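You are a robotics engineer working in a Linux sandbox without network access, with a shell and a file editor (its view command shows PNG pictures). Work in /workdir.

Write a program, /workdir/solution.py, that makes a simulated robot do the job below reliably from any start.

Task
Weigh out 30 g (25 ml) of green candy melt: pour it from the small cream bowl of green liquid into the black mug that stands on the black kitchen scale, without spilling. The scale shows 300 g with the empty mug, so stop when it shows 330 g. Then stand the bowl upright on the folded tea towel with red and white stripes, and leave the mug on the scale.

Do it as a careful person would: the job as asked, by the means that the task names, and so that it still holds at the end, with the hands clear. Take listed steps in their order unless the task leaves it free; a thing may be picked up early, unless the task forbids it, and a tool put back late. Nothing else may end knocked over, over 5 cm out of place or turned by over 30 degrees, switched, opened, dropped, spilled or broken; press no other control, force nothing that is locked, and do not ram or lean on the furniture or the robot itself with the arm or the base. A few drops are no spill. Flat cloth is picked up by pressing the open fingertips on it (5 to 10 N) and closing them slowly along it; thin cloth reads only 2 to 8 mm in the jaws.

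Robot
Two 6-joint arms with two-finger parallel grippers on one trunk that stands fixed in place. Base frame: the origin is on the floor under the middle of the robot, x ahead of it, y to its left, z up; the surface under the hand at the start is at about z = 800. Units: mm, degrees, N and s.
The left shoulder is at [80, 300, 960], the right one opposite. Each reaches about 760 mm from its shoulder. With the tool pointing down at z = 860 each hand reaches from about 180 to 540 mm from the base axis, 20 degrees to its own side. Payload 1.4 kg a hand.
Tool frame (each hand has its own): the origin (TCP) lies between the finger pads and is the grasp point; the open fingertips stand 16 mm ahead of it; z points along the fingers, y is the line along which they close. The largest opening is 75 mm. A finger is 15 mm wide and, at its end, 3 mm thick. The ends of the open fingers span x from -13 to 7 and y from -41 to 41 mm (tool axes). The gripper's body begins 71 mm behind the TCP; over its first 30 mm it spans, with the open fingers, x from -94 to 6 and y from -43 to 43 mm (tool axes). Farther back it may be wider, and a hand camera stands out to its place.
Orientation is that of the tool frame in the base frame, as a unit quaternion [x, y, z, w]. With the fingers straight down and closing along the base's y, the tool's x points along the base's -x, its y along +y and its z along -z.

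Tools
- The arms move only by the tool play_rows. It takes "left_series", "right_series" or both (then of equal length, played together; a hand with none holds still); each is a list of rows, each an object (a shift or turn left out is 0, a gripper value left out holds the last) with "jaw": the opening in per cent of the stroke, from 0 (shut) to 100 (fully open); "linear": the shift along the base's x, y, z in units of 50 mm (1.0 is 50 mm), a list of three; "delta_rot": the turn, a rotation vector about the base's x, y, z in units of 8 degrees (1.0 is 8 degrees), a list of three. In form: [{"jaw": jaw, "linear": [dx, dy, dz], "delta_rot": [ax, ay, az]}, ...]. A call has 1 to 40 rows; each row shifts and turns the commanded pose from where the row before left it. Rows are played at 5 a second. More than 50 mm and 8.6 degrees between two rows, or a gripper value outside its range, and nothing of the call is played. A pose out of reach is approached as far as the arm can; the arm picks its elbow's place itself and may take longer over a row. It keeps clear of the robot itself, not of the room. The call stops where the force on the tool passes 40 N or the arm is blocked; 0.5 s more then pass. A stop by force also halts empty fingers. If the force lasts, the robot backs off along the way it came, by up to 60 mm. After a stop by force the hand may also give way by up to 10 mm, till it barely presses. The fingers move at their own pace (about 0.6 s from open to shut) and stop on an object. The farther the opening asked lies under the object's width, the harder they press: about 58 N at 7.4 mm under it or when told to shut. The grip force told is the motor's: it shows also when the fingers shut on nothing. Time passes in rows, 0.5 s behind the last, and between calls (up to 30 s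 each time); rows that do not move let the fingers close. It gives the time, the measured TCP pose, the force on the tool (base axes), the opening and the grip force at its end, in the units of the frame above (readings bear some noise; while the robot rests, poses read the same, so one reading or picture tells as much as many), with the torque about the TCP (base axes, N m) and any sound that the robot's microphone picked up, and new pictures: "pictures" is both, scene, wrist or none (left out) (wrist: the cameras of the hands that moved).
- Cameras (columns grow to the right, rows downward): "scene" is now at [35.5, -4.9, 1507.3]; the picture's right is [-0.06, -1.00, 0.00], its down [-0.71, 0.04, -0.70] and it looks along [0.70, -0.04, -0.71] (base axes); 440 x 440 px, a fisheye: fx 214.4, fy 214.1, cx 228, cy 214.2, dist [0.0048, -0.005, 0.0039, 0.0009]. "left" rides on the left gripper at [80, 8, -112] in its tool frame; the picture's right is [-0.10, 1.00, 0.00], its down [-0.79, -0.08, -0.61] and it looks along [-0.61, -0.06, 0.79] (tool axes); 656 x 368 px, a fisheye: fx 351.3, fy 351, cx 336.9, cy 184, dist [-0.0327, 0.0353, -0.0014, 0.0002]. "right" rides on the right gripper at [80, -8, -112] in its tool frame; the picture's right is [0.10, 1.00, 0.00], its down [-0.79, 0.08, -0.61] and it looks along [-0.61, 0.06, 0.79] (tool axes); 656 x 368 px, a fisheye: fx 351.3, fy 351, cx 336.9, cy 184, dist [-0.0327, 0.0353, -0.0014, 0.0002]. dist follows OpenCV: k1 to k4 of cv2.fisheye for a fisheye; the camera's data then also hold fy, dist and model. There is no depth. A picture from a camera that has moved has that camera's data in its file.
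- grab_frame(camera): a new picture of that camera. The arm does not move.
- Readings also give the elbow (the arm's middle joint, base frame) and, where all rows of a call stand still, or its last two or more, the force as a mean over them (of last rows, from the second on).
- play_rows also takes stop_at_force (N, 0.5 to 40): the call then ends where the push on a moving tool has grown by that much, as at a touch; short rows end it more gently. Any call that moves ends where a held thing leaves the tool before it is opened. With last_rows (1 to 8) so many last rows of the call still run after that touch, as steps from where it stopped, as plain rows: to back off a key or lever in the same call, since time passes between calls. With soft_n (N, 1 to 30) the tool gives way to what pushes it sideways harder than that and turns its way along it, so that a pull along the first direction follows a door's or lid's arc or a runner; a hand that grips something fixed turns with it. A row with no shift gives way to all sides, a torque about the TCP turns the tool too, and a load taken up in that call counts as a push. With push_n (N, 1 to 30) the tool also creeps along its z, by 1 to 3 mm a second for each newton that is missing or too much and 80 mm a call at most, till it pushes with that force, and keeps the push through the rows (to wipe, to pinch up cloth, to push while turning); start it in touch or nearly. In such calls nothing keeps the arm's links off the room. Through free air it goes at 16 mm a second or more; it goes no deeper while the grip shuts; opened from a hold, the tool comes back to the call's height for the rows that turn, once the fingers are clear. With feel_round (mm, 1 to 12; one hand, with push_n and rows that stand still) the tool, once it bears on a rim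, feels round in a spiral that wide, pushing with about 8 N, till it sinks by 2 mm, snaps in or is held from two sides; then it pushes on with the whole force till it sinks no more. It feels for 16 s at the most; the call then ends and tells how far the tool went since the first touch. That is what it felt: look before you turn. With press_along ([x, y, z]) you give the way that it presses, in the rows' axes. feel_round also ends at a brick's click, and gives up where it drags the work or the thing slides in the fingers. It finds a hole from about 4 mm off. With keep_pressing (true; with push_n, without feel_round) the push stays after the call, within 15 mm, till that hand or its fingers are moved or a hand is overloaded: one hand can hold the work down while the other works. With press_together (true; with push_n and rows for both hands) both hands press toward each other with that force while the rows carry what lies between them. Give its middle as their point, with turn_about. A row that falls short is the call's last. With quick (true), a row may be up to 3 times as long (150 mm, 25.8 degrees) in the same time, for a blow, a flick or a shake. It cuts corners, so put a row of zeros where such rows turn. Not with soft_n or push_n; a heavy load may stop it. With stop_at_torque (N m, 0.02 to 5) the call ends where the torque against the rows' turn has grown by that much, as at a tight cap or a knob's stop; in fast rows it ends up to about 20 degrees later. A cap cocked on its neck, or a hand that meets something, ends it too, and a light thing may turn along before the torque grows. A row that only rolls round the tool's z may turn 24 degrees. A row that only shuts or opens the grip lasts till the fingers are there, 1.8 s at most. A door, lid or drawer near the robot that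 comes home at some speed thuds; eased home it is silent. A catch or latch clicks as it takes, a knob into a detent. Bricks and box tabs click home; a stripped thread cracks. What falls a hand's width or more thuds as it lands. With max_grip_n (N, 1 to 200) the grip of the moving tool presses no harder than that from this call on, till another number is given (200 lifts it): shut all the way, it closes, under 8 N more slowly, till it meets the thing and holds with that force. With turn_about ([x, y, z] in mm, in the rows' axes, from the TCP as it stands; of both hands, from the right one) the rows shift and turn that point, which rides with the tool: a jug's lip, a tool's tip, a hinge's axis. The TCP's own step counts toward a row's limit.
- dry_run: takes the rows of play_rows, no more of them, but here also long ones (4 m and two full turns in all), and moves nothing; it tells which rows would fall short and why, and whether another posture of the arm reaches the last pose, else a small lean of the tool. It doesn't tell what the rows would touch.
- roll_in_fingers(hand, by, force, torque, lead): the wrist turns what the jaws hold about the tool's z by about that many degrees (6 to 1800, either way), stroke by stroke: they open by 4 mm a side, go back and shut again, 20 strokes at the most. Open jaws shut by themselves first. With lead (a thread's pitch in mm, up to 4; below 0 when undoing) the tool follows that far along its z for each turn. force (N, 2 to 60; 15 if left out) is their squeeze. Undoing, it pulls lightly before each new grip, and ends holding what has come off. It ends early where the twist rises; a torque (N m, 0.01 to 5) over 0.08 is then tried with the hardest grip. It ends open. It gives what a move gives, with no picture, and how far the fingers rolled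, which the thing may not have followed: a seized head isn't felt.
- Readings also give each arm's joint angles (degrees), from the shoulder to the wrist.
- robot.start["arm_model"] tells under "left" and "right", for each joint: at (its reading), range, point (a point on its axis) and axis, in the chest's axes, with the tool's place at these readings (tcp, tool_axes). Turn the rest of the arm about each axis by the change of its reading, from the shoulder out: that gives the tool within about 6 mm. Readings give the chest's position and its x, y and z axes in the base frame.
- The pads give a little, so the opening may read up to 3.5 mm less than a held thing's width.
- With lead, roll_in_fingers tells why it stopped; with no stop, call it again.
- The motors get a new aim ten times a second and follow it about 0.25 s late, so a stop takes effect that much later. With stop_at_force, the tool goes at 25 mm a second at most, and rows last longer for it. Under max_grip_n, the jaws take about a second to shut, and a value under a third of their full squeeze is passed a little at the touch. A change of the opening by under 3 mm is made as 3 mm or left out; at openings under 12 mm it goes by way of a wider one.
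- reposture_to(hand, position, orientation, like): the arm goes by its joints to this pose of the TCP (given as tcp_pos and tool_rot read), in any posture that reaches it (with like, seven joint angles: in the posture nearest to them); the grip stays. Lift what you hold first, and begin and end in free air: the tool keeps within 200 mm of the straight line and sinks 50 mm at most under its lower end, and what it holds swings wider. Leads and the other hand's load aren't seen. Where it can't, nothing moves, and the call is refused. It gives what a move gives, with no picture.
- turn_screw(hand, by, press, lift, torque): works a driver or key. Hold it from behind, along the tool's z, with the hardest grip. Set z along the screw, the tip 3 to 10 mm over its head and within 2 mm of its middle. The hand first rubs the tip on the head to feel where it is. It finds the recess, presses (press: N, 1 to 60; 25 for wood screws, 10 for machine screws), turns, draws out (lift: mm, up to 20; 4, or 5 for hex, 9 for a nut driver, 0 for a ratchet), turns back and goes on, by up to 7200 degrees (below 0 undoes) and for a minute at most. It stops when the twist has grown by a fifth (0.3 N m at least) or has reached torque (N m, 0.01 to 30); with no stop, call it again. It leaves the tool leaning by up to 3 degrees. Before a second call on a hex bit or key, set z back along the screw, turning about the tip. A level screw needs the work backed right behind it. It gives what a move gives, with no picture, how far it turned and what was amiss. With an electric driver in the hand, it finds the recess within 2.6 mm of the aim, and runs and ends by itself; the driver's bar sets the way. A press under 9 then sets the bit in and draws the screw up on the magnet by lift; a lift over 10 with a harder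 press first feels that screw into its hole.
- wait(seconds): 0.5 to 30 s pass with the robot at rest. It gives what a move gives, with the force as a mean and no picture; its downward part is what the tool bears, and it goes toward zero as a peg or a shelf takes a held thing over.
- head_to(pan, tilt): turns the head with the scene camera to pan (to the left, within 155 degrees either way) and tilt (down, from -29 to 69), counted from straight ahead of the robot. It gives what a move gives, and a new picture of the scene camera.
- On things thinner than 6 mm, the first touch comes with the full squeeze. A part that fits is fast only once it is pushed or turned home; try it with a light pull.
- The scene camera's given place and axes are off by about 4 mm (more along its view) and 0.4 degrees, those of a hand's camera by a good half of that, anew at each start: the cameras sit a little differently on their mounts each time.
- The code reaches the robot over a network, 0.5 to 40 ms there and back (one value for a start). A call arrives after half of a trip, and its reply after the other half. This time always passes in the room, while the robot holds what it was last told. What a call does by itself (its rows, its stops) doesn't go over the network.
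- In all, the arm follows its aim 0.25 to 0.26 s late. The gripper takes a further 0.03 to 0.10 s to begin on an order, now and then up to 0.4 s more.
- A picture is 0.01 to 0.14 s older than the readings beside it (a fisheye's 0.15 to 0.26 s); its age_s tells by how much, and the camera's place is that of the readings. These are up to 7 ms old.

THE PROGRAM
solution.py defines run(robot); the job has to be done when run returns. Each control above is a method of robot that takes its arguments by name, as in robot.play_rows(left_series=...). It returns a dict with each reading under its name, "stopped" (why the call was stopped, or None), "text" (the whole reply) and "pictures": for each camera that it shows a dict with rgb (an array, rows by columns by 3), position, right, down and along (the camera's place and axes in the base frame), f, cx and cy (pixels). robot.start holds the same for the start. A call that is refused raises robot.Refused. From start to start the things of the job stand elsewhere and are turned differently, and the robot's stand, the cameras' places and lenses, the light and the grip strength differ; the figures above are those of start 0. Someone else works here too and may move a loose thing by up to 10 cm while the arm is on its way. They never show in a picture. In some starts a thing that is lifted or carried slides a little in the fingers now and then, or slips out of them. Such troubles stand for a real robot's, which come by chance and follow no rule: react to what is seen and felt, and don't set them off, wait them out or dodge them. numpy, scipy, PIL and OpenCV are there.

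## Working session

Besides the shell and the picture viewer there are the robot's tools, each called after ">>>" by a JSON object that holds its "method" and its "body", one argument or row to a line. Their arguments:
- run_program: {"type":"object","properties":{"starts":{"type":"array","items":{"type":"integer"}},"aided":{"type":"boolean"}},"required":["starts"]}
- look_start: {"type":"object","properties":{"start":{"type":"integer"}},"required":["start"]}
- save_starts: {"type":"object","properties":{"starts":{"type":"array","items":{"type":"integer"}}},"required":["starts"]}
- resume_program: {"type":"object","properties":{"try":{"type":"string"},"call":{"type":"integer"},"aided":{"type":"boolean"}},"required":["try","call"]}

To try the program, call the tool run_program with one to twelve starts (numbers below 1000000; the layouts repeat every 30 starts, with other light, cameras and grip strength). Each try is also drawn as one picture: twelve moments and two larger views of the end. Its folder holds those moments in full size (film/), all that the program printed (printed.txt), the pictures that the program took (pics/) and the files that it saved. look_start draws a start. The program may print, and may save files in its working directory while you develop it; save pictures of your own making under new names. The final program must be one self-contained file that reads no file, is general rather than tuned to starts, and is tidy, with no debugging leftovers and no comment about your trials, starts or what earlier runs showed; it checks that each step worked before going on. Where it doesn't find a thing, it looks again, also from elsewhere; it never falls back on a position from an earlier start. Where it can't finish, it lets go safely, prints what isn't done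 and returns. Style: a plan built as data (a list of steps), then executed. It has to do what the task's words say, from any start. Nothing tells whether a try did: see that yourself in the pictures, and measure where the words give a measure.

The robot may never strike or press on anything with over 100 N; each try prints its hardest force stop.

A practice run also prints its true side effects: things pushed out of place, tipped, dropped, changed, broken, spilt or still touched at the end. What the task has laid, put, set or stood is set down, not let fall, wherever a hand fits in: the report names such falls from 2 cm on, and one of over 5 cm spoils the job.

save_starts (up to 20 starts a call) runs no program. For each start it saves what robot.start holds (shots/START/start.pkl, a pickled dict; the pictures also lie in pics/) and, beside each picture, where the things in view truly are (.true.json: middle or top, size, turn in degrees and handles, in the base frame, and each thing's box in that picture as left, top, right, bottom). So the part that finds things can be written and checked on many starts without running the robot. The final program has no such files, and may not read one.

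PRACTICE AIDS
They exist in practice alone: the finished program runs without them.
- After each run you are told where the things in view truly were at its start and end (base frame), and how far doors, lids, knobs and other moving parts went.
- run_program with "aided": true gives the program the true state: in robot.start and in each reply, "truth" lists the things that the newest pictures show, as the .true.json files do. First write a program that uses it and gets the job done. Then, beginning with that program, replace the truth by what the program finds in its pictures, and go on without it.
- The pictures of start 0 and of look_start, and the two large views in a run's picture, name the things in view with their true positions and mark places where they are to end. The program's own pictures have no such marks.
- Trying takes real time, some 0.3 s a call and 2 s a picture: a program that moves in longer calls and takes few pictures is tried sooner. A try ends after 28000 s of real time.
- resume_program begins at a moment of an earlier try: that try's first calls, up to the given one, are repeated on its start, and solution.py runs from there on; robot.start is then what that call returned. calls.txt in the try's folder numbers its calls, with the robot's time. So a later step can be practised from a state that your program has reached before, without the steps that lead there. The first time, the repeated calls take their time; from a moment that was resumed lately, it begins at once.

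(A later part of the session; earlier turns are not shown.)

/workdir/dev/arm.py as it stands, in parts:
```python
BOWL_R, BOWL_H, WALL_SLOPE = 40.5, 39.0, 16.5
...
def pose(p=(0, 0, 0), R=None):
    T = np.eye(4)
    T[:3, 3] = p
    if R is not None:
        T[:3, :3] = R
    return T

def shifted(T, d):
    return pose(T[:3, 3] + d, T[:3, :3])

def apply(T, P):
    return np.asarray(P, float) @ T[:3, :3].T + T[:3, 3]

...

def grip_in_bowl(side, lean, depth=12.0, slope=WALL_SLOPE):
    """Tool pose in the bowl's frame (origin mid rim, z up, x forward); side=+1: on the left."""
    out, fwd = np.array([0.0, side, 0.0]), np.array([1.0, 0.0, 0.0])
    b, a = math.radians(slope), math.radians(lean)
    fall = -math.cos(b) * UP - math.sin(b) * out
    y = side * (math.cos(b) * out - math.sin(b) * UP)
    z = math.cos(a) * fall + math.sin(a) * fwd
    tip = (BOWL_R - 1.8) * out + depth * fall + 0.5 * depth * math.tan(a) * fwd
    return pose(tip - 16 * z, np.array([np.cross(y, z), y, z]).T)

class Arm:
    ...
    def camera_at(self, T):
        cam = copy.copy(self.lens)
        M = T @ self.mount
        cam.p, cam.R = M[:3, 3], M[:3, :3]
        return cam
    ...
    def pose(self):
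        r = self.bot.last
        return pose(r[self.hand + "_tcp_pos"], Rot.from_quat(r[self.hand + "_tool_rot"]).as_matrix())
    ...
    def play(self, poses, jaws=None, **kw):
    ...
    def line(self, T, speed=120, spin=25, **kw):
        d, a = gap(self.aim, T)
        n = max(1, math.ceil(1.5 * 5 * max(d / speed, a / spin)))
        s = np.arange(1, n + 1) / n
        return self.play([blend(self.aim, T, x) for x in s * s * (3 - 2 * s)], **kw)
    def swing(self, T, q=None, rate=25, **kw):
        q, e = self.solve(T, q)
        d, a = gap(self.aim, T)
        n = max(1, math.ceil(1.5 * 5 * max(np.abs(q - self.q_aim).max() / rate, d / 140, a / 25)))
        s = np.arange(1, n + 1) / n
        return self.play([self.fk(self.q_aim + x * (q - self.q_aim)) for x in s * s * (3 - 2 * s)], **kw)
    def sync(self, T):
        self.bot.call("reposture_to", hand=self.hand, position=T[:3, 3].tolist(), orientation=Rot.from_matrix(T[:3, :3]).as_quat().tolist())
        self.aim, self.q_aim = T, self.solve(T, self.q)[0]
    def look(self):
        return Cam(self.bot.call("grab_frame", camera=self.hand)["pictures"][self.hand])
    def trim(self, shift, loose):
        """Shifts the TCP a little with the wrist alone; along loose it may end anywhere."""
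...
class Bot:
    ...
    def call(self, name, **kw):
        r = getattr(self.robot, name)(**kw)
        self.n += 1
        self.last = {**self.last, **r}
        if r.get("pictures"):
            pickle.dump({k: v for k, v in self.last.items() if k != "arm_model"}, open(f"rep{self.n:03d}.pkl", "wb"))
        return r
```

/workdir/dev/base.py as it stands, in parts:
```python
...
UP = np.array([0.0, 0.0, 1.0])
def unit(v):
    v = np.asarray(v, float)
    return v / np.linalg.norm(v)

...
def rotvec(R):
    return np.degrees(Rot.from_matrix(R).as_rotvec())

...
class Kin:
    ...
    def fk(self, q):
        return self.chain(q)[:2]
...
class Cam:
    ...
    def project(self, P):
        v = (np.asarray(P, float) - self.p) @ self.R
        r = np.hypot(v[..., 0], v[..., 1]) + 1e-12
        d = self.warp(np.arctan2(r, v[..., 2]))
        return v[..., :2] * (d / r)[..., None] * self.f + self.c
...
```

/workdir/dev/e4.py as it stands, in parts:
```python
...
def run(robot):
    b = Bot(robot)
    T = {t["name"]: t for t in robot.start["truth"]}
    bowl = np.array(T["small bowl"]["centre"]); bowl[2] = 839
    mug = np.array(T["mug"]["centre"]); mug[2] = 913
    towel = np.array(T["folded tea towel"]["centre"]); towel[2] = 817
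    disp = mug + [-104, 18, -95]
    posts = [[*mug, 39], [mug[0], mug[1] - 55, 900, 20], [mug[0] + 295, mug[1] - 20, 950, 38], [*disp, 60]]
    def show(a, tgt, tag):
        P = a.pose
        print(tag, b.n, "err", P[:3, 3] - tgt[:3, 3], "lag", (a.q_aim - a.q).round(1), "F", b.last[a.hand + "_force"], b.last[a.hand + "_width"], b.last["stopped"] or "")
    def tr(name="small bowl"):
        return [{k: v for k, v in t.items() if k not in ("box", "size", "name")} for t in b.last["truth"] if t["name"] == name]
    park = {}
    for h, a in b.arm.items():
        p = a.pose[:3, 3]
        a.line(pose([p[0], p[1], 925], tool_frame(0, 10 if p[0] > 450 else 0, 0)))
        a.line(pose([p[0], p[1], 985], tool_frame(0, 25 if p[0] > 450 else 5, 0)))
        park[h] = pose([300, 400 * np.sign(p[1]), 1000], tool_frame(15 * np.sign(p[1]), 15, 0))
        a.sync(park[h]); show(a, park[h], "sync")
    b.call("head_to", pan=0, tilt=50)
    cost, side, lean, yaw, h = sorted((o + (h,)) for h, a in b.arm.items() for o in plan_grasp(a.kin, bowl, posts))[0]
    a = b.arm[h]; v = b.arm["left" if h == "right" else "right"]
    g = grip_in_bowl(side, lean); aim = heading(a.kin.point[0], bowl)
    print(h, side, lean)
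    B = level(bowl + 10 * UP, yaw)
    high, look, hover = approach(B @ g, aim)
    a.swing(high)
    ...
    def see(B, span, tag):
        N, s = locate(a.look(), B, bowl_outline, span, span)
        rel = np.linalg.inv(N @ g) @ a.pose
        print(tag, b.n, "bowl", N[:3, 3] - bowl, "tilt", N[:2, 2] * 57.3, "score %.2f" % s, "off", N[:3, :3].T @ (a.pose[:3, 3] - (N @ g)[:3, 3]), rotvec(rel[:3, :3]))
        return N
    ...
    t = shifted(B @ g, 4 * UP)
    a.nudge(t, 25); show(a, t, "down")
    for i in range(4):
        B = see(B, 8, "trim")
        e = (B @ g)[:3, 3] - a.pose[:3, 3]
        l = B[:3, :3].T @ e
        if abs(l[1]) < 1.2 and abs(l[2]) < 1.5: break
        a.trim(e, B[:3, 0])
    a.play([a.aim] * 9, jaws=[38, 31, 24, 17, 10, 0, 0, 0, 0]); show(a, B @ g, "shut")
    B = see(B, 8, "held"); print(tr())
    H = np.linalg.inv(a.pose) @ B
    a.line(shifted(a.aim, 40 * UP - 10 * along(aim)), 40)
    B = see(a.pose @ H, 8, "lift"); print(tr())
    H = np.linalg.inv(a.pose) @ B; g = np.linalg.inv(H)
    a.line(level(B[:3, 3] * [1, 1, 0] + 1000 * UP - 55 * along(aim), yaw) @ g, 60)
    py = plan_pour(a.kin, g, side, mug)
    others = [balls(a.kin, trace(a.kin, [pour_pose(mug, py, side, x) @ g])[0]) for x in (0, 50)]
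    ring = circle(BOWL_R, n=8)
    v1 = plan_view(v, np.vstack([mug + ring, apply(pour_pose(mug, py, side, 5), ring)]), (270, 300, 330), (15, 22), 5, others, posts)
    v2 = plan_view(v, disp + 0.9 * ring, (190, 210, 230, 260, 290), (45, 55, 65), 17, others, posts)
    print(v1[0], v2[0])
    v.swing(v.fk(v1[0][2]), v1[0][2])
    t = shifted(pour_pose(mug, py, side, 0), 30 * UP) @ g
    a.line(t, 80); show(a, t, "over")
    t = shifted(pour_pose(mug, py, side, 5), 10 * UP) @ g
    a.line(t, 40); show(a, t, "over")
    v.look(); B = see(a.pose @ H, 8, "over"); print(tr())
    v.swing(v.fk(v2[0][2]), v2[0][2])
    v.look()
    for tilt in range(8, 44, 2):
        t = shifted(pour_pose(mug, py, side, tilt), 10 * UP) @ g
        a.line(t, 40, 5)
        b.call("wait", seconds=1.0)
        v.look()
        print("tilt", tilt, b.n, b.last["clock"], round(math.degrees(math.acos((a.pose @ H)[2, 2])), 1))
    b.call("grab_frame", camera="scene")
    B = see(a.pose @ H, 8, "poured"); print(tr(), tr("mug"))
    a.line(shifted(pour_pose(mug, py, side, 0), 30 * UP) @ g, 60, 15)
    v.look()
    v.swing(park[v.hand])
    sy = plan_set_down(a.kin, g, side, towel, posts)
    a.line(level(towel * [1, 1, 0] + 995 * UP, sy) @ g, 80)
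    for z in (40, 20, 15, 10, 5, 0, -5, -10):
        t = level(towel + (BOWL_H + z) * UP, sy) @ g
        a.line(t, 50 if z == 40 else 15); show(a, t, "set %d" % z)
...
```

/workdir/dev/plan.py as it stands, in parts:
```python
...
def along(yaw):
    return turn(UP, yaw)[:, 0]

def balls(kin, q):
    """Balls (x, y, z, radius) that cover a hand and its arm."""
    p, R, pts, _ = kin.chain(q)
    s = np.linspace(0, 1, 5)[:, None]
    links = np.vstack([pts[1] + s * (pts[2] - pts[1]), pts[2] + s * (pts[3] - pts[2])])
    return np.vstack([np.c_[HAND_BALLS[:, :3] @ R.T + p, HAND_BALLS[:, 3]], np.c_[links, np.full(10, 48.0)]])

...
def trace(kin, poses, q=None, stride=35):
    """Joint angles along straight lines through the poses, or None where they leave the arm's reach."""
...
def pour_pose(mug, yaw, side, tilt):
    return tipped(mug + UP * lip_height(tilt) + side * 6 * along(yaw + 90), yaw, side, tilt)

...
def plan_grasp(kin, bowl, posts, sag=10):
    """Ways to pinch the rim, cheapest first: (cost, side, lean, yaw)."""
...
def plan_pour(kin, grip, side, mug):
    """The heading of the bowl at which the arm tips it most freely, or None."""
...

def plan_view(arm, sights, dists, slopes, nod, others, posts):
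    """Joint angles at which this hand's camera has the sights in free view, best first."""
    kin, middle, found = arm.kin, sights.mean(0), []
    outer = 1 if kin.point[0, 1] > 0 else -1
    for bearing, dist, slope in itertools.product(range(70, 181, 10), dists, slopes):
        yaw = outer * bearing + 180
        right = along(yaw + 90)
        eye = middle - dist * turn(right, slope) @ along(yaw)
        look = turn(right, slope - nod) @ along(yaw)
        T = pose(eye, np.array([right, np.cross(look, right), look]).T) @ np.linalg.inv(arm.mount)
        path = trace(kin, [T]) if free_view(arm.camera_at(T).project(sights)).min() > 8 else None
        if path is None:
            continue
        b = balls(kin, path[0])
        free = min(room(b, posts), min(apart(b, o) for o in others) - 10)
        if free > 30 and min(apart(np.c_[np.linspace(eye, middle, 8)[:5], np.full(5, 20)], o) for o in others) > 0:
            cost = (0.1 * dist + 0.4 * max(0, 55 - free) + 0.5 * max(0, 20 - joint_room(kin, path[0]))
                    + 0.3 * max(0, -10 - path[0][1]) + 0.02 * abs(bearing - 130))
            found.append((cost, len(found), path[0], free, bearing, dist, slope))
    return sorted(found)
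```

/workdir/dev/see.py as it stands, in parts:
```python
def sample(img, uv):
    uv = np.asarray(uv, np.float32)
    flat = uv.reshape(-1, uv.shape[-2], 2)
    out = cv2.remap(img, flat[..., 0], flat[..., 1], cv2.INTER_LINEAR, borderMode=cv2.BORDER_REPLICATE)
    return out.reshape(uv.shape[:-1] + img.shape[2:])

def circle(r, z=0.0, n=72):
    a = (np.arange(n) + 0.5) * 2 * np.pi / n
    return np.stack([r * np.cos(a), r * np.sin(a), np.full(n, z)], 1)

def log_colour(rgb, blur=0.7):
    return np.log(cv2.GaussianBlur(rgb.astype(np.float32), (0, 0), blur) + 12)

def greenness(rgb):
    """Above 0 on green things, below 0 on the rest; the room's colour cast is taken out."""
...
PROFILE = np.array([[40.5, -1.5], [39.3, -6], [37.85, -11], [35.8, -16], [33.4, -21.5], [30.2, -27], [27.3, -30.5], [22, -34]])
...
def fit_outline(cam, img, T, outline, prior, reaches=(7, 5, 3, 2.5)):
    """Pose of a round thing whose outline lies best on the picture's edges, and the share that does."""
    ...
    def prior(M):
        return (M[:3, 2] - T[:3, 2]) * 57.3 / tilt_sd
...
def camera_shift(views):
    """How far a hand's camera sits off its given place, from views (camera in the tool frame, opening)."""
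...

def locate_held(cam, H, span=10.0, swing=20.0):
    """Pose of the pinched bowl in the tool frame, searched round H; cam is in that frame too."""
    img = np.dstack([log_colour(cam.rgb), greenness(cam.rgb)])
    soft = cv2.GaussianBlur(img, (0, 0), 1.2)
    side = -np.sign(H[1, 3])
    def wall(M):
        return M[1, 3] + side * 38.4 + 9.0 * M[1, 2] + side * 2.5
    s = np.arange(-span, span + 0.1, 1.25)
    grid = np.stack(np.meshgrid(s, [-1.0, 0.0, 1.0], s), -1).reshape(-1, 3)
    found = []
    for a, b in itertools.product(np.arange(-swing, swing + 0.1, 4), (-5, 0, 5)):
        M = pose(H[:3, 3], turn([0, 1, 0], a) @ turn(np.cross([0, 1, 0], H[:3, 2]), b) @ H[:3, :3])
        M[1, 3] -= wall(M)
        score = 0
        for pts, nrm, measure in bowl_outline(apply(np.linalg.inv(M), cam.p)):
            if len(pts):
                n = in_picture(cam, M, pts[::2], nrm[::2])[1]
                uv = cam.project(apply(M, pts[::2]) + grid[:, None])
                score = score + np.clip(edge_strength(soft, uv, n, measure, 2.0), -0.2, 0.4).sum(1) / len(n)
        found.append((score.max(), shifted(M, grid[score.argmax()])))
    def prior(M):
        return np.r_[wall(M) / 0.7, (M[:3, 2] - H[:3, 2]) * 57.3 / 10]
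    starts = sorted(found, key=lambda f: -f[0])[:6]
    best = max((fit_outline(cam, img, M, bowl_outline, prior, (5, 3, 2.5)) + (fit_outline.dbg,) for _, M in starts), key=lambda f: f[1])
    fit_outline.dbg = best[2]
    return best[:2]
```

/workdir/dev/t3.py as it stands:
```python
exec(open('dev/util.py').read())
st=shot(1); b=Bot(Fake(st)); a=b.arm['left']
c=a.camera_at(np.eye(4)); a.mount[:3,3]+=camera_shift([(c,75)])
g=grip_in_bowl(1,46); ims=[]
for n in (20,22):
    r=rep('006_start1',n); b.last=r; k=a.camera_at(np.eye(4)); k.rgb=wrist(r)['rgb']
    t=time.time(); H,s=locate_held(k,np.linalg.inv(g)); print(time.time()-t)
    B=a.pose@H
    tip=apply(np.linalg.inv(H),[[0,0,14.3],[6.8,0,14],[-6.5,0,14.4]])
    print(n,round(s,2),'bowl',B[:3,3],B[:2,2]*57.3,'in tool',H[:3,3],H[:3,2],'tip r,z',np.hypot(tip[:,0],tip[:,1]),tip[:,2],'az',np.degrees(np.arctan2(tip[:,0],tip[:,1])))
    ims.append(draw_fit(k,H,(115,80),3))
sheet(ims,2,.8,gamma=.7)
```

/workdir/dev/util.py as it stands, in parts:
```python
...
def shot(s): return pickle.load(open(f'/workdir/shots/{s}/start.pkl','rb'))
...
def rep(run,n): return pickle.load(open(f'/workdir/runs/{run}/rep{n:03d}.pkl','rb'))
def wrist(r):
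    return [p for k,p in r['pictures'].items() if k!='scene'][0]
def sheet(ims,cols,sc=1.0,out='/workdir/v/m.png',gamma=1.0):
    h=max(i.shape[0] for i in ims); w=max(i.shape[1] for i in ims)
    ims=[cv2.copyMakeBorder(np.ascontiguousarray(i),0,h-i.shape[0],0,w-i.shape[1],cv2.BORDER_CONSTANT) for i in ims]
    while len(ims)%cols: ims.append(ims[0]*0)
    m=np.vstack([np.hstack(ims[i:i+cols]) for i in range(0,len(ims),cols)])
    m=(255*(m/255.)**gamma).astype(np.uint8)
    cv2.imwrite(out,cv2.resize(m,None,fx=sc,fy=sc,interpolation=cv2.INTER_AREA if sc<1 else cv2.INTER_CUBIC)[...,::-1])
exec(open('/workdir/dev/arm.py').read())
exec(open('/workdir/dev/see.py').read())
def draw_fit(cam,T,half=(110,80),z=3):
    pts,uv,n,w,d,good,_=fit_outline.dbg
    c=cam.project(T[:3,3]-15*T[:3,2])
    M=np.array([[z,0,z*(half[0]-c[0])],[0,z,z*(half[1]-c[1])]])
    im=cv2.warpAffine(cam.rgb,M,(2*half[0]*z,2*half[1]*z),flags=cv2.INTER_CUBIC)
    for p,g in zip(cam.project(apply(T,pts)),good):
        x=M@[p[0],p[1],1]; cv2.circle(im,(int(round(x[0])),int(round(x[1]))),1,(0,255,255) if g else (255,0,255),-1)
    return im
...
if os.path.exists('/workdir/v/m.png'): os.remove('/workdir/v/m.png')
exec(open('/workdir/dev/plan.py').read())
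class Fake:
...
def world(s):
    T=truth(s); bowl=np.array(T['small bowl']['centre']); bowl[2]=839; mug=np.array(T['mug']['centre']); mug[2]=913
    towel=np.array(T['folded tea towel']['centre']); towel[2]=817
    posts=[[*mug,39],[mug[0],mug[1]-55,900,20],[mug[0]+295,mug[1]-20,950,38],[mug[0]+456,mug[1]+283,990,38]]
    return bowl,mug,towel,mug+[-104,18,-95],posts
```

View /workdir/v/m.png

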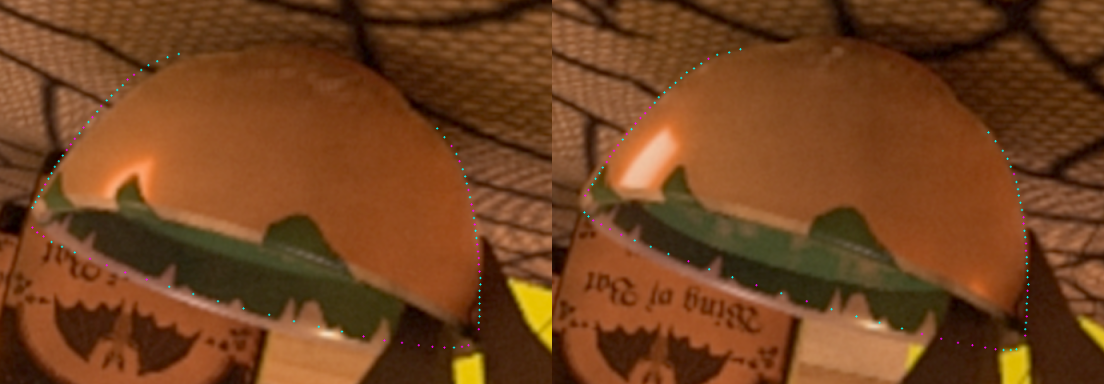

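```bash
cd /workdir; python3 - <<'EOF'
s=open('dev/see.py').read()
s=s.replace("""    starts = sorted(found, key=lambda f: -f[0])[:6]
    best = max((fit_outline(cam, img, M, bowl_outline, prior, (5, 3, 2.5)) + (fit_outline.dbg,) for _, M in starts), key=lambda f: f[1])
""","""    starts = sorted(found, key=lambda f: -f[0] - green_opening(cam, img, f[1]))[:8]
    best = max((fit_outline(cam, img, M, bowl_outline, prior, (5, 3, 2.5)) + (fit_outline.dbg,) for _, M in starts),
               key=lambda f: f[1] + green_opening(cam, img, f[0]) - 0.02 * (prior(f[0]) ** 2).sum())
""")
s=s.replace("def locate_held(",'''def green_opening(cam, img, T):
    """How well the bowl's opening, as far as the camera sees into it, is filled with green."""
    rise = unit(cam.p - T[:3, 3]) @ T[:3, 2]
    disc = np.vstack([circle(r, n=round(r)) for r in (8, 16, 24, 32)])
    return max(rise, 0) * float(np.mean(sample(img[..., 3], cam.project(apply(T, disc))) > 0) - 0.4) * 1.5

def locate_held(''')
open('dev/see.py','w').write(s)
EOF
python3 dev/t3.py
cat > dev/t4.py <<'EOF'
exec(open('dev/util.py').read())
for s in (1,0,2,12,20):
    st=shot(s); b=Bot(Fake(st)); bowl,mug,towel,disp,posts=world(s)
    cost, side, lean, yaw, h = sorted((o + (h,)) for h, a in b.arm.items() for o in plan_grasp(a.kin, bowl, posts))[0]
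    a = b.arm[h]; v = b.arm["left" if h == "right" else "right"]; g=grip_in_bowl(side,lean)
    py = plan_pour(a.kin, g, side, mug)
    others = [balls(a.kin, trace(a.kin, [pour_pose(mug, py, side, x) @ g])[0]) for x in (0, 50)]
    print(s,h,side,lean,round(py),mug,'tcp',(pour_pose(mug,py,side,20)@g)[:3,3])
    ring=circle(BOWL_R,n=8)
    for nod in (0,10,17):
        r=plan_view(v, disp + 0.7 * ring, (170,200, 230, 260, 290), (25,35,45, 55, 65), nod, others, posts)
        print('  nod',nod,len(r),[(round(x[3]),)+x[4:] for x in r[:4]])
EOF
python3 dev/t4.py
```

```text
0.3222973346710205
20 0.63 bowl [706.33  51.21 833.83] [14.23 -6.43] in tool [  4.23 -36.03  10.71] [-0.78 -0.41 -0.48] tip r,z [34.04 31.38 36.91] [-13.04 -18.18  -8.03] az [ 9.05  2.77 13.89]
0.29886341094970703
22 0.66 bowl [687.53  59.81 837.76] [17.26 -7.6 ] in tool [  3.33 -35.87  11.57] [-0.77 -0.4  -0.49] tip r,z [33.66 31.18 36.4 ] [-13.11 -18.23  -8.14] az [ 6.8   0.17 11.97]
1 left 1 46 -44 [ 403. -168.  913.] tcp [ 454.84 -106.21  978.87]
  nod 0 65 [(55, 140, 200, 25), (56, 160, 200, 25), (60, 150, 200, 25), (54, 110, 230, 25)]
  nod 10 78 [(51, 150, 170, 25), (50, 160, 170, 25), (48, 170, 170, 25), (45, 140, 170, 25)]
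  nod 17 75 [(59, 180, 200, 25), (42, 180, 170, 25), (45, 170, 170, 25), (46, 160, 170, 25)]
0 left 1 54 -44 [ 403. -168.  913.] tcp [ 455.36 -106.57  977.16]
  nod 0 71 [(55, 140, 200, 25), (61, 160, 200, 25), (62, 150, 200, 25), (51, 170, 200, 25)]
  nod 10 78 [(45, 140, 170, 25), (46, 150, 170, 25), (52, 120, 200, 25), (53, 180, 200, 25)]
  nod 17 74 [(54, 180, 200, 25), (54, 110, 230, 25), (49, 120, 200, 25), (62, 100, 260, 25)]
2 right -1 38 -4 [ 353. -268.  913.] tcp [ 342.51 -347.87  980.36]
  nod 0 30 [(52, 120, 230, 25), (50, 110, 230, 25), (65, 120, 260, 25), (71, 110, 260, 25)]
  nod 10 37 [(53, 110, 230, 25), (50, 100, 230, 25), (55, 130, 260, 25), (64, 120, 260, 25)]
  nod 17 35 [(56, 110, 230, 25), (50, 100, 230, 25), (60, 130, 260, 25), (48, 120, 230, 25)]
12 left 1 62 -37 [ 453. -118.  913.] tcp [499.02 -51.65 975.27]
  nod 0 66 [(55, 150, 200, 25), (54, 140, 200, 25), (71, 130, 230, 25), (64, 120, 230, 25)]
  nod 10 66 [(51, 140, 200, 25), (50, 130, 200, 25), (50, 150, 200, 25), (59, 120, 230, 25)]
  nod 17 61 [(53, 140, 200, 25), (49, 130, 200, 25), (52, 150, 200, 25), (47, 160, 200, 25)]
20 right -1 54 7 [ 503. -168.  913.] tcp [ 507.6  -248.59  977.16]
  nod 0 42 [(55, 110, 230, 25), (53, 120, 230, 25), (53, 100, 230, 25), (49, 130, 230, 25)]
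  nod 10 53 [(59, 130, 230, 25), (61, 120, 230, 25), (57, 140, 230, 25), (57, 110, 230, 25)]
  nod 17 46 [(47, 130, 200, 25), (56, 110, 230, 25), (47, 140, 200, 25), (53, 120, 230, 25)]
```

View /workdir/v/m.png

```text
The path /workdir/v/m.png does not exist. Please provide a valid path.
```

```bash
cd /workdir; cat > dev/t3.py <<'EOF'
exec(open('dev/util.py').read())
st=shot(1); b=Bot(Fake(st)); a=b.arm['left']
c=a.camera_at(np.eye(4)); a.mount[:3,3]+=camera_shift([(c,75)])
g=grip_in_bowl(1,46); ims=[]
for n in (20,):
    r=rep('006_start1',n); b.last=r; k=a.camera_at(np.eye(4)); k.rgb=wrist(r)['rgb']
    img = np.dstack([log_colour(k.rgb), greenness(k.rgb)])
    H,s=locate_held(k,np.linalg.inv(g))
    print(apply(np.linalg.inv(H),k.p),green_opening(k,img,H))
    # manual points
    near=np.array([(75,215),(130,213),(200,224),(260,240),(380,275),(440,300)])/2.4
    ims.append(draw_fit(k,H,(115,80),3))
    H0=np.linalg.inv(g)
    for ang in (0,):
        M,s=fit_outline(k,img,shifted(H0,[2,0,0]),bowl_outline,lambda M:(M[:3,2]-H0[:3,2])*57.3/3,(9,7,5,3,2.5))
        print(s,M[:3,3],(a.pose@M)[:2,2]*57.3,apply(np.linalg.inv(M),k.p),green_opening(k,img,M)); ims.append(draw_fit(k,M,(115,80),3))
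    gi=np.clip(img[...,3]*200+128,0,255).astype(np.uint8); k.rgb=np.dstack([gi]*3); ims.append(draw_fit(k,M,(115,80),3))
sheet(ims,2,.9,gamma=.7)
EOF
python3 dev/t3.py
```

```text
[-141.31   38.49  -13.47] 0.0
0.5706637014106177 [  4.36 -35.22   5.73] [-0.19 -3.33] [-132.91   47.19   21.61] -0.005679626467681366
```

View /workdir/v/m.png

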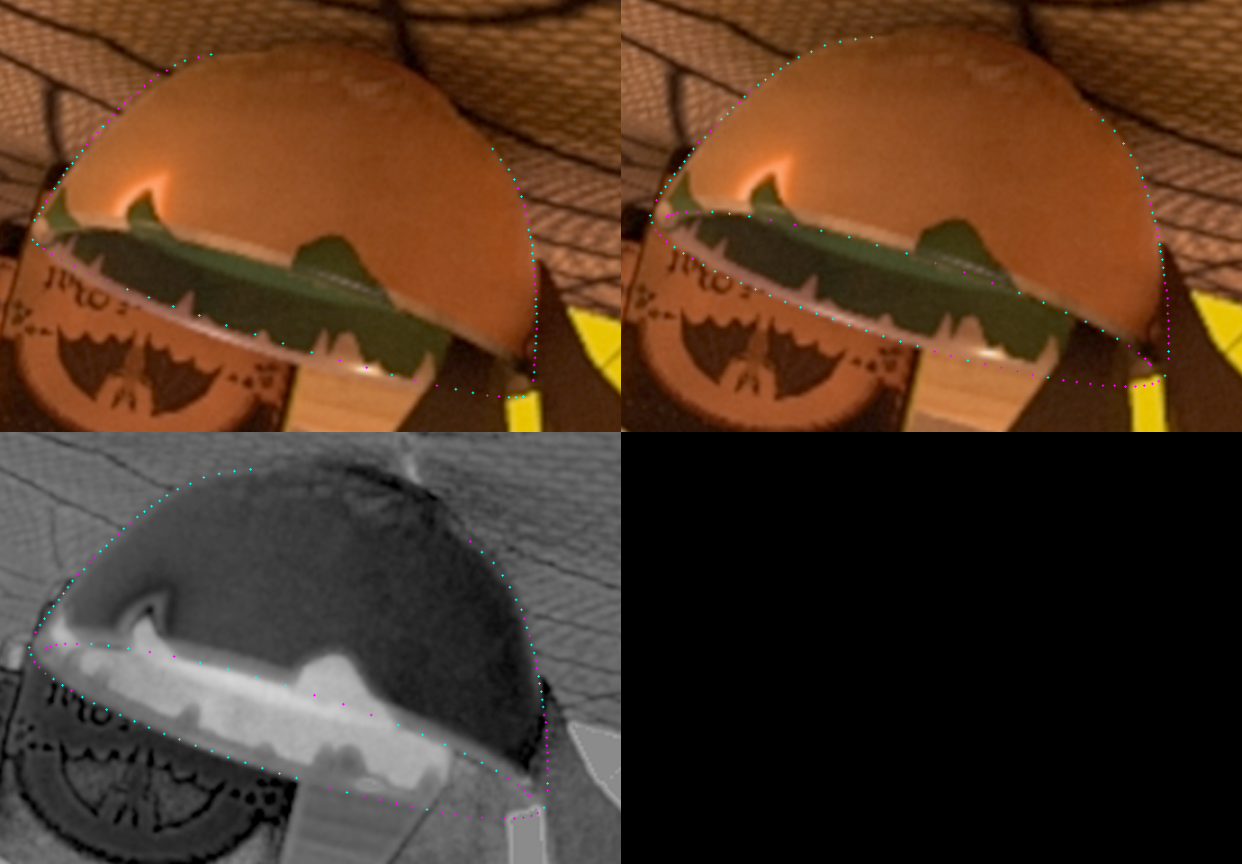

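```bash
cd /workdir; cat >> dev/t3.py <<'EOF'
disc = np.vstack([circle(r, n=round(r)) for r in (8, 16, 24, 32)])
print(sample(img[...,3],k.project(apply(M,disc))))
EOF
python3 dev/t3.py; grep -n "def greenness" -A9 dev/see.py
```

```text
[-141.31   38.49  -13.47] 0.0
0.5706637014106177 [  4.36 -35.22   5.73] [-0.19 -3.33] [-132.91   47.19   21.61] -0.005679626467681366
[ 0.02 -0.23 -0.08  0.08  0.1   0.05  0.04  0.07 -0.26 -0.28 -0.1   0.02  0.06 -0.14  0.1   0.11  0.11  0.02  0.01 -0.15 -0.14  0.   -0.12 -0.03 -0.25 -0.1  -0.16 -0.17
 -0.25 -0.19 -0.15  0.07  0.08  0.1   0.13  0.12  0.13  0.02  0.01 -0.   -0.   -0.15 -0.2  -0.25 -0.2  -0.2  -0.25 -0.21 -0.24 -0.2  -0.22 -0.28 -0.33 -0.32 -0.32 -0.31
 -0.3  -0.27 -0.15  0.07  0.13  0.26  0.3   0.32  0.2   0.02 -0.04  0.04 -0.04 -0.2  -0.23 -0.28 -0.27 -0.25 -0.25 -0.2  -0.14 -0.21 -0.23 -0.26]
15:def greenness(rgb):
16-    """Above 0 on green things, below 0 on the rest; the room's colour cast is taken out."""
17-    c = log_colour(rgb)
18-    lit = rgb.max(2) > 40
19-    g = c[..., 1] - c[..., 0]
20-    g = g - np.median(g[lit]) - 0.3
21-    yellow = (rgb[..., 0] > 150) & (rgb[..., 1] > 130)
22-    return np.where(yellow, np.minimum(g, -0.1), g).astype(np.float32)
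23-
24-PROFILE = np.array([[40.5, -1.5], [39.3, -6], [37.85, -11], [35.8, -16], [33.4, -21.5], [30.2, -27], [27.3, -30.5], [22, -34]])
```

```bash
cd /workdir; python3 - <<'EOF'
s=open('dev/see.py').read()
i=s.index("def green_opening"); j=s.index("def locate_held(")
s=s[:i]+'''def green_opening(cam, img, T):
    """How well the green lies in the bowl's opening and not on its near wall."""
    eye = unit(apply(np.linalg.inv(T), cam.p))
    def green(rings, near):
        pts = np.vstack([circle(r, z, 36) for r, z in rings])
        return sample(img[..., 3], cam.project(apply(T, pts[pts[:, :2] @ eye[:2] > near])))
    limit = np.median(green(PROFILE[3:6], 15)) + 0.35
    inside = np.mean(green([(8, 0), (16, 0), (24, 0)], -99) > limit)
    return 1.5 * max(eye[2], 0) * (inside - 0.4) - 0.4 * np.mean(green(PROFILE[1:3], 20) > limit)

'''+s[j:]
open('dev/see.py','w').write(s)
EOF
cat > dev/t3.py <<'EOF'
exec(open('dev/util.py').read())
st=shot(1); b=Bot(Fake(st)); a=b.arm['left']
c=a.camera_at(np.eye(4)); a.mount[:3,3]+=camera_shift([(c,75)])
g=grip_in_bowl(1,46); ims=[]
for n in (20,22):
    r=rep('006_start1',n); b.last=r; k=a.camera_at(np.eye(4)); k.rgb=wrist(r)['rgb']
    t=time.time(); H,s=locate_held(k,np.linalg.inv(g)); print(time.time()-t)
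    B=a.pose@H
    tip=apply(np.linalg.inv(H),[[0,0,14.3],[6.8,0,14],[-6.5,0,14.4]])
    print(n,round(s,2),'bowl',B[:3,3],B[:2,2]*57.3,'in tool',H[:3,3],H[:3,2],'tip r,z',np.hypot(tip[:,0],tip[:,1]),tip[:,2],'az',np.degrees(np.arctan2(tip[:,0],tip[:,1])))
    ims.append(draw_fit(k,H,(115,80),3))
sheet(ims,2,.8,gamma=.7)
EOF
python3 dev/t3.py
```

```text
0.31969618797302246
20 0.55 bowl [705.05  51.17 836.42] [-0.31 -3.23] in tool [  3.38 -36.56   7.99] [-0.65 -0.32 -0.69] tip r,z [34.56 32.5  37.14] [-13.91 -18.1   -9.78] az [11.63  3.14 18.51]
0.31461524963378906
22 0.54 bowl [690.58  59.29 834.31] [10.35 -5.28] in tool [  3.44 -36.1   16.2 ] [-0.72 -0.35 -0.6 ] tip r,z [35.19 33.65 37.23] [ -8.94 -13.66  -4.32] az [ 1.27 -6.5   7.75]
```

```bash
cd /workdir; python3 - <<'EOF'
s=open('dev/arm.py').read()
s=s.replace("def grip_in_bowl(side, lean, depth=12.0, slope=WALL_SLOPE):","def grip_in_bowl(side, lean, depth=15.0, slope=WALL_SLOPE):")
s=s.replace("""    tip = (BOWL_R - 1.8) * out + depth * fall + 0.5 * depth * math.tan(a) * fwd
    return pose(tip - 16 * z,""","""    tip = (BOWL_R - 1.8) * out + (depth - 6.8 * math.sin(a)) * fall + 0.5 * depth * math.tan(a) * fwd
    return pose(tip - 14.2 * z,""")
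s=s.replace("""        return Cam(self.bot.call("grab_frame", camera=self.hand)["pictures"][self.hand])
""","""        rgb = self.bot.call("grab_frame", camera=self.hand)["pictures"][self.hand]["rgb"]
        cam = self.camera_at(self.pose)
        cam.rgb = rgb
        return cam
    def seat_camera(self):
        self.mount[:3, 3] += camera_shift([(self.camera_at(np.eye(4)), self.bot.robot.start[self.hand + "_width"])])
""")
open('dev/arm.py','w').write(s)
s=open('dev/plan.py').read()
s=s.replace("cost = (0.1 * dist + 0.4","cost = (0.1 * dist / math.sin(math.radians(slope)) ** weight + 0.4").replace("nod, others, posts):","nod, others, posts, weight=0):")
open('dev/plan.py','w').write(s)
s=open('dev/e4.py').read()
s=s.replace(", [*disp, 60]]","]")
s=s.replace("""        a.sync(park[h]); show(a, park[h], "sync")""","""        a.swing(park[h]); a.seat_camera(); print(a.mount[:3, 3])""")
s=s.replace("""    B = see(B, 8, "held"); print(tr())
    H = np.linalg.inv(a.pose) @ B
    a.line(shifted(a.aim, 40 * UP - 10 * along(aim)), 40)
    B = see(a.pose @ H, 8, "lift"); print(tr())
    H = np.linalg.inv(a.pose) @ B; g = np.linalg.inv(H)
""","""    H = np.linalg.inv(before) @ B
    def held(H, tag):
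        cam = a.look(); img = np.dstack([log_colour(cam.rgb), greenness(cam.rgb)]); M0 = a.pose @ H
        M, s = fit_outline(cam, img, M0, bowl_outline, lambda M: (M[:3, 2] - M0[:3, 2]) * 57.3 / 2, (9, 7, 5, 3, 2.5))
        N = np.linalg.inv(a.pose) @ M
        print(tag, b.n, "score %.2f" % s, "in tool", N[:3, 3], N[:3, 2] * 57.3, "world", M[:3, 3], M[:2, 2] * 57.3, tr())
        return N
    print("before", H[:3, 3], H[:3, 2] * 57.3)
    H = held(H, "held")
    z0 = a.pose[2, 3]; p0 = a.pose[:3, 3]
    a.line(a.fk(a.q_aim + [0, -4.5, -0.5, -1, 0, 0]), 40); print("rise", a.pose[:3, 3] - p0, rotvec(a.pose[:3, :3] @ before[:3, :3].T))
    while a.pose[2, 3] < z0 + 20:
        a.line(a.fk(a.q_aim + [0, -1.5, 0, 0, 0, 0]), 40); print("rise", a.pose[:3, 3] - p0)
    H = held(H, "lift"); g = np.linalg.inv(H); B = a.pose @ H
""")
s=s.replace("    a.play([a.aim] * 9,","    before = a.pose\n    a.play([a.aim] * 9,")
s=s.replace("(190, 210, 230, 260, 290), (45, 55, 65), 17, others, posts)","(190, 210, 230, 260, 290), (35, 45, 55, 65), 17, others, posts, 1)")
s=s.replace("""v.look(); B = see(a.pose @ H, 8, "over"); print(tr())""","""v.look(); held(H, "over")""")
s=s.replace("""B = see(a.pose @ H, 8, "poured"); print(tr(), tr("mug"))""","""held(H, "poured"); print(tr("mug"))""")
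open('dev/e4.py','w').write(s)
EOF
cat > dev/mk.sh <<'EOF'
#!/bin/bash
cd /workdir; cat dev/base.py dev/arm.py dev/see.py dev/plan.py dev/$1.py > solution.py; python3 -c "import ast;ast.parse(open('solution.py').read())"
EOF
chmod +x dev/mk.sh; dev/mk.sh e4
```

```text
(no output)
```

>>> {"method": "run_program", "body": {
  "starts": [1],
  "aided": true
}}

```text
start 1: the program ran to its end; ended at 141 s after 104 calls; force stops 0; side effects: melt bowl tipped; spilled 31 ml or g; something was spilt; picture: runs/008_start1/film.png
truly, at the start (base frame, mm): small bowl middle [710.0, 47.0, 820.0], turned 106.0 degrees; mug middle [403.0, -168.0, 865.0], turned -90.0 degrees; folded tea towel middle [381.0, 138.0, 808.0], turned -150.0 degrees; right eye of the bomb middle [424.0, 393.0, 866.0], turned -136.0 degrees; left eye of the bomb middle [422.0, 411.0, 866.0], turned -99.0 degrees; chocolate bomb with eyes middle [426.0, 403.0, 833.0], turned -110.0 degrees; paper case of the bomb with eyes middle [425.0, 400.0, 814.0], turned -90.0 degrees; food brush middle [315.0, 400.0, 803.0], turned -90.0 degrees; kitchen scale tare button middle [299.0, -205.0, 819.0], slid to -0.0 (shut 0.0, open 2.0); kitchen scale middle [385.0, -150.0, 809.0], turned -90.0 degrees; round-tip piping bag middle [519.0, -488.0, 820.0]; grass piping nozzle middle [601.0, -394.0, 814.0], turned -177.0 degrees; skeleton hand ornament middle [648.0, 218.0, 821.0], turned -90.0 degrees; grass-tip piping bag middle [602.0, -488.0, 821.0]; short flameless candle middle [698.0, -188.0, 875.0], turned -50.0 degrees; remote off button middle [566.0, 570.0, 815.0], slid to -0.0 (shut 0.0, open 2.0)
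truly, at the end (base frame, mm): small bowl middle [398.0, 127.0, 842.0], turned 73.0 degrees; mug middle [403.0, -168.0, 865.0], turned -91.0 degrees; folded tea towel middle [381.0, 138.0, 808.0], turned -150.0 degrees; right eye of the bomb middle [424.0, 393.0, 866.0], turned -136.0 degrees; left eye of the bomb middle [422.0, 411.0, 866.0], turned -99.0 degrees; food brush middle [315.0, 400.0, 803.0], turned -90.0 degrees; chocolate bomb with eyes middle [426.0, 403.0, 833.0], turned -110.0 degrees; paper case of the bomb with eyes middle [425.0, 400.0, 814.0], turned -90.0 degrees; kitchen scale tare button middle [299.0, -205.0, 819.0], slid to -0.0 (shut 0.0, open 2.0); round piping nozzle middle [522.0, -394.0, 814.0], turned -4.0 degrees; round-tip piping bag middle [519.0, -488.0, 820.0]; skeleton hand ornament middle [648.0, 218.0, 821.0], turned -90.0 degrees; kitchen scale middle [385.0, -150.0, 809.0], turned -90.0 degrees; grass piping nozzle middle [601.0, -394.0, 814.0], turned -177.0 degrees; grass-tip piping bag middle [602.0, -488.0, 821.0]; string lights middle [761.0, 78.0, 810.0]
truly, parts that move: kitchen scale tare button slides from 0 (shut) to 2 (open) mm: -0 at the start, -0 to -0 on the way, -0 at the end; remote off button slides from 0 (shut) to 2 (open) mm: -0 at the start, -0 to -0 on the way, -0 at the end; remote on button slides from 0 (shut) to 2 (open) mm: -0 at the start, -0 to -0 on the way, -0 at the end; right table drawer slides from 0 (shut) to 360 (open) mm: 0 at the start, 0 to 0 on the way, 0 at the end; left table drawer slides from 0 (shut) to 360 (open) mm: 0 at the start, 0 to 0 on the way, 0 at the end
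 13.4] [-27.7 -15.7 -47.6] world [692.2  48.2 854.1] [-2.8 -0.5] [{'centre': [686.0, 44.0, 826.0], 'yaw': 90.0, 'tilt': 40, 'foot_top_z': [779.0, 872.0]}]
rise [ 3.6 -0.4 32.8] [-1.1 -3.  -0.1]
lift 25 score 0.40 in tool [-22.1 -37.2   8.9] [-28.3 -19.4 -45.9] world [690.5  48.  890.5] [-3.2 -3.6] [{'centre': [692.0, 46.0, 857.0], 'yaw': 93.0, 'tilt': 41, 'foot_top_z': [808.0, 905.0]}]
(30.2, 9, array([-12.4,  -8.4, 114.2,  58.9,  50.1, -61.2]), 61.543254782220146, 120, 300, 15) (np.float64(45.47483664813179), 19, array([ 31.6, -19.8, 148.4,  17.1,  90.8,   7. ]), 32.499176087005566, 150, 190, 35)
over 28 err [ 0.6  5.5 -3.7] lag [ 0.3 -0.  -0.3 -0.8 -0.8 -0.1] F [-3.8, 2.8, -2.0] 3.2 
over 29 err [-1.3 -1.2  0.9] lag [ 0.2 -0.2  0.5 -0.4  1.  -0.5] F [1.2, 0.2, 0.8] 2.6 
over 31 score 0.37 in tool [-19.2 -38.   10.2] [-30.1 -18.6 -45.1] world [ 431.6 -135.5  975.3] [-0.4 -3.7] [{'centre': [431.0, -143.0, 937.0], 'yaw': 33.0, 'tilt': 37, 'foot_top_z': [888.0, 986.0]}]
tilt 8 36 59.5 6.8
tilt 10 39 62.2 9.2
tilt 12 42 65.1 10.9
tilt 14 45 68.0 13.0
tilt 16 48 70.9 14.7
tilt 18 51 73.8 17.0
tilt 20 54 76.5 19.0
tilt 22 57 79.4 21.0
tilt 24 60 82.1 23.1
tilt 26 63 85.0 25.4
tilt 28 66 87.7 27.2
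tilt 30 69 90.4 29.3
tilt 32 72 93.3 31.2
tilt 34 75 96.2 33.3
tilt 36 78 98.9 35.5
tilt 38 81 101.8 37.2
tilt 40 84 104.5 39.4
tilt 42 87 107.4 41.1
poured 89 score 0.32 in tool [-17.6 -38.1   7.9] [-27.6 -20.  -46. ] world [ 422.9 -138.4  974.2] [-26.5 -27.5] [{'centre': [438.0, -132.0, 940.0], 'yaw': 24.0, 'tilt': 55, 'foot_top_z': [889.0, 991.0]}]
[{'centre': [403.0, -168.0, 865.0], 'yaw': -91.0, 'tilt': 0, 'foot_top_z': [818.0, 913.0], 'handles': [[402.0, -221.0, 873.0]]}]
set 40 94 err [-3.1  2.  -1. ] lag [-0.1  0.1  0.2 -1.3 -0.7  0.1] F [-0.5, -0.9, 1.8] 1.9 
set 20 95 err [0.6 1.  2.9] lag [-0.1  0.4  0.5 -1.  -0.5  0.1] F [-0.1, 0.1, 2.8] 1.9 
set 15 96 err [ 3.5 -0.3  5.9] lag [-0.1  0.6  0.7 -0.6 -0.3  0.1] F [-0.6, 0.6, 4.4] 1.9 
set 10 97 err [ 5.7 -1.4  9.1] lag [-0.   1.   0.8 -0.3 -0.   0.1] F [-0.9, 0.9, 5.2] 1.9 
set 5 98 err [ 8.9 -3.  11.9] lag [0.  1.1 1.1 0.1 0.3 0.1] F [-1.2, 1.2, 5.0] 1.9 
set 0 99 err [11.5 -4.5 15.3] lag [0.1 1.4 1.1 0.6 0.7 0. ] F [-2.7, 1.6, 7.1] 1.9 
set -5 100 err [14.1 -4.8 17.1] lag [ 0.1  1.6  1.2  1.   0.6 -0.1] F [-1.8, 0.7, 7.5] 2.2 
set -10 101 err [17.1 -5.4 18.8] lag [ 0.3  1.5  1.3  1.6  0.9 -0.1] F [-2.6, 1.8, 8.6] 2.2 
[{'centre': [398.0, 127.0, 842.0], 'yaw': 73.0, 'tilt': 44, 'foot_top_z': [795.0, 889.0]}]
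```

```bash
cd /workdir; head -20 runs/008_start1/printed.txt; ls runs/008_start1/*.pkl | head -14 | xargs -n1 basename | tr '\n' ' '; python3 -c "
exec(open('dev/util.py').read())
fs=sorted(glob.glob('runs/008_start1/rep*.pkl'))
ns=[int(f[-7:-4]) for f in fs]
ims=[wrist(rep('008_start1',n))['rgb'][:300,60:600] for n in ns[1:10]]
sheet(ims,3,.85,gamma=.7)
"
```

```text
[  75.9    4.3 -111.2]
[  81.9   -7.9 -113.8]
left 1 46
look 10 bowl [-3.1 -1.  -3.2] tilt [ 2.2 -1. ] score 0.51 off [-34.4  24.   72.4] [-0.9  2.2  0.2]
hover 11 err [-0.3  0.2 -2.2] lag [0.2 0.3 0.  0.  0.3 0. ] F [2.1, -1.0, 0.3] 33.6 
hover 12 bowl [ 7.8 -9.7  7.3] tilt [4.6 0. ] score 0.36 off [-14.5  12.7  16.4] [-0.2 -2.3  0.6]
down 13 err [-19.8   8.7  -2.9] lag [ 0.2  0.  -1.1  0.1 -0.3  0.5] F [-11.2, 3.7, -1.1] 33.6 
trim 14 bowl [ 0.9 -0.6 -0.5] tilt [ 2.2 -0.6] score 0.61 off [-13.2   1.7   8.3] [-0.1  2.  -0.8]
trim 16 bowl [-0.2 -2.  -1.5] tilt [ 1.9 -0.2] score 0.62 off [-25.   -0.9   3. ] [ 0.4  6.1 -0.6]
trim 18 bowl [-1.6 -1.4 -2.8] tilt [0.8 0.2] score 0.63 off [-27.   -2.    4.3] [-0.2  7.9 -0.4]
trim 20 bowl [-5.4  1.4 -1.2] tilt [-2.5  1.3] score 0.58 off [-29.   -4.6   5.4] [-1.9 12.3  0.1]
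shut 22 err [-37.7  -8.    5.3] lag [ 0.   0.1  0.9  0.2  0.2 -0.4] F [1.5, -0.5, 1.9] 3.8 
before [-30.5 -39.3  27.7] [-28.2 -13.3 -48.1]
held 23 score 0.31 in tool [-24.6 -37.4  13.4] [-27.7 -15.7 -47.6] world [692.2  48.2 854.1] [-2.8 -0.5] [{'centre': [686.0, 44.0, 826.0], 'yaw': 90.0, 'tilt': 40, 'foot_top_z': [779.0, 872.0]}]
rise [ 3.6 -0.4 32.8] [-1.1 -3.  -0.1]
lift 25 score 0.40 in tool [-22.1 -37.2   8.9] [-28.3 -19.4 -45.9] world [690.5  48.  890.5] [-3.2 -3.6] [{'centre': [692.0, 46.0, 857.0], 'yaw': 93.0, 'tilt': 41, 'foot_top_z': [808.0, 905.0]}]
(30.2, 9, array([-12.4,  -8.4, 114.2,  58.9,  50.1, -61.2]), 61.543254782220146, 120, 300, 15) (np.float64(45.47483664813179), 19, array([ 31.6, -19.8, 148.4,  17.1,  90.8,   7. ]), 32.499176087005566, 150, 190, 35)
over 28 err [ 0.6  5.5 -3.7] lag [ 0.3 -0.  -0.3 -0.8 -0.8 -0.1] F [-3.8, 2.8, -2.0] 3.2 
over 29 err [-1.3 -1.2  0.9] lag [ 0.2 -0.2  0.5 -0.4  1.  -0.5] F [1.2, 0.2, 0.8] 2.6 
over 31 score 0.37 in tool [-19.2 -38.   10.2] [-30.1 -18.6 -45.1] world [ 431.6 -135.5  975.3] [-0.4 -3.7] [{'centre': [431.0, -143.0, 937.0], 'yaw': 33.0, 'tilt': 37, 'foot_top_z': [888.0, 986.0]}]
rep007.pkl rep010.pkl rep012.pkl rep014.pkl rep016.pkl rep018.pkl rep020.pkl rep023.pkl rep025.pkl rep030.pkl rep031.pkl rep033.pkl rep036.pkl rep039.pkl 
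```

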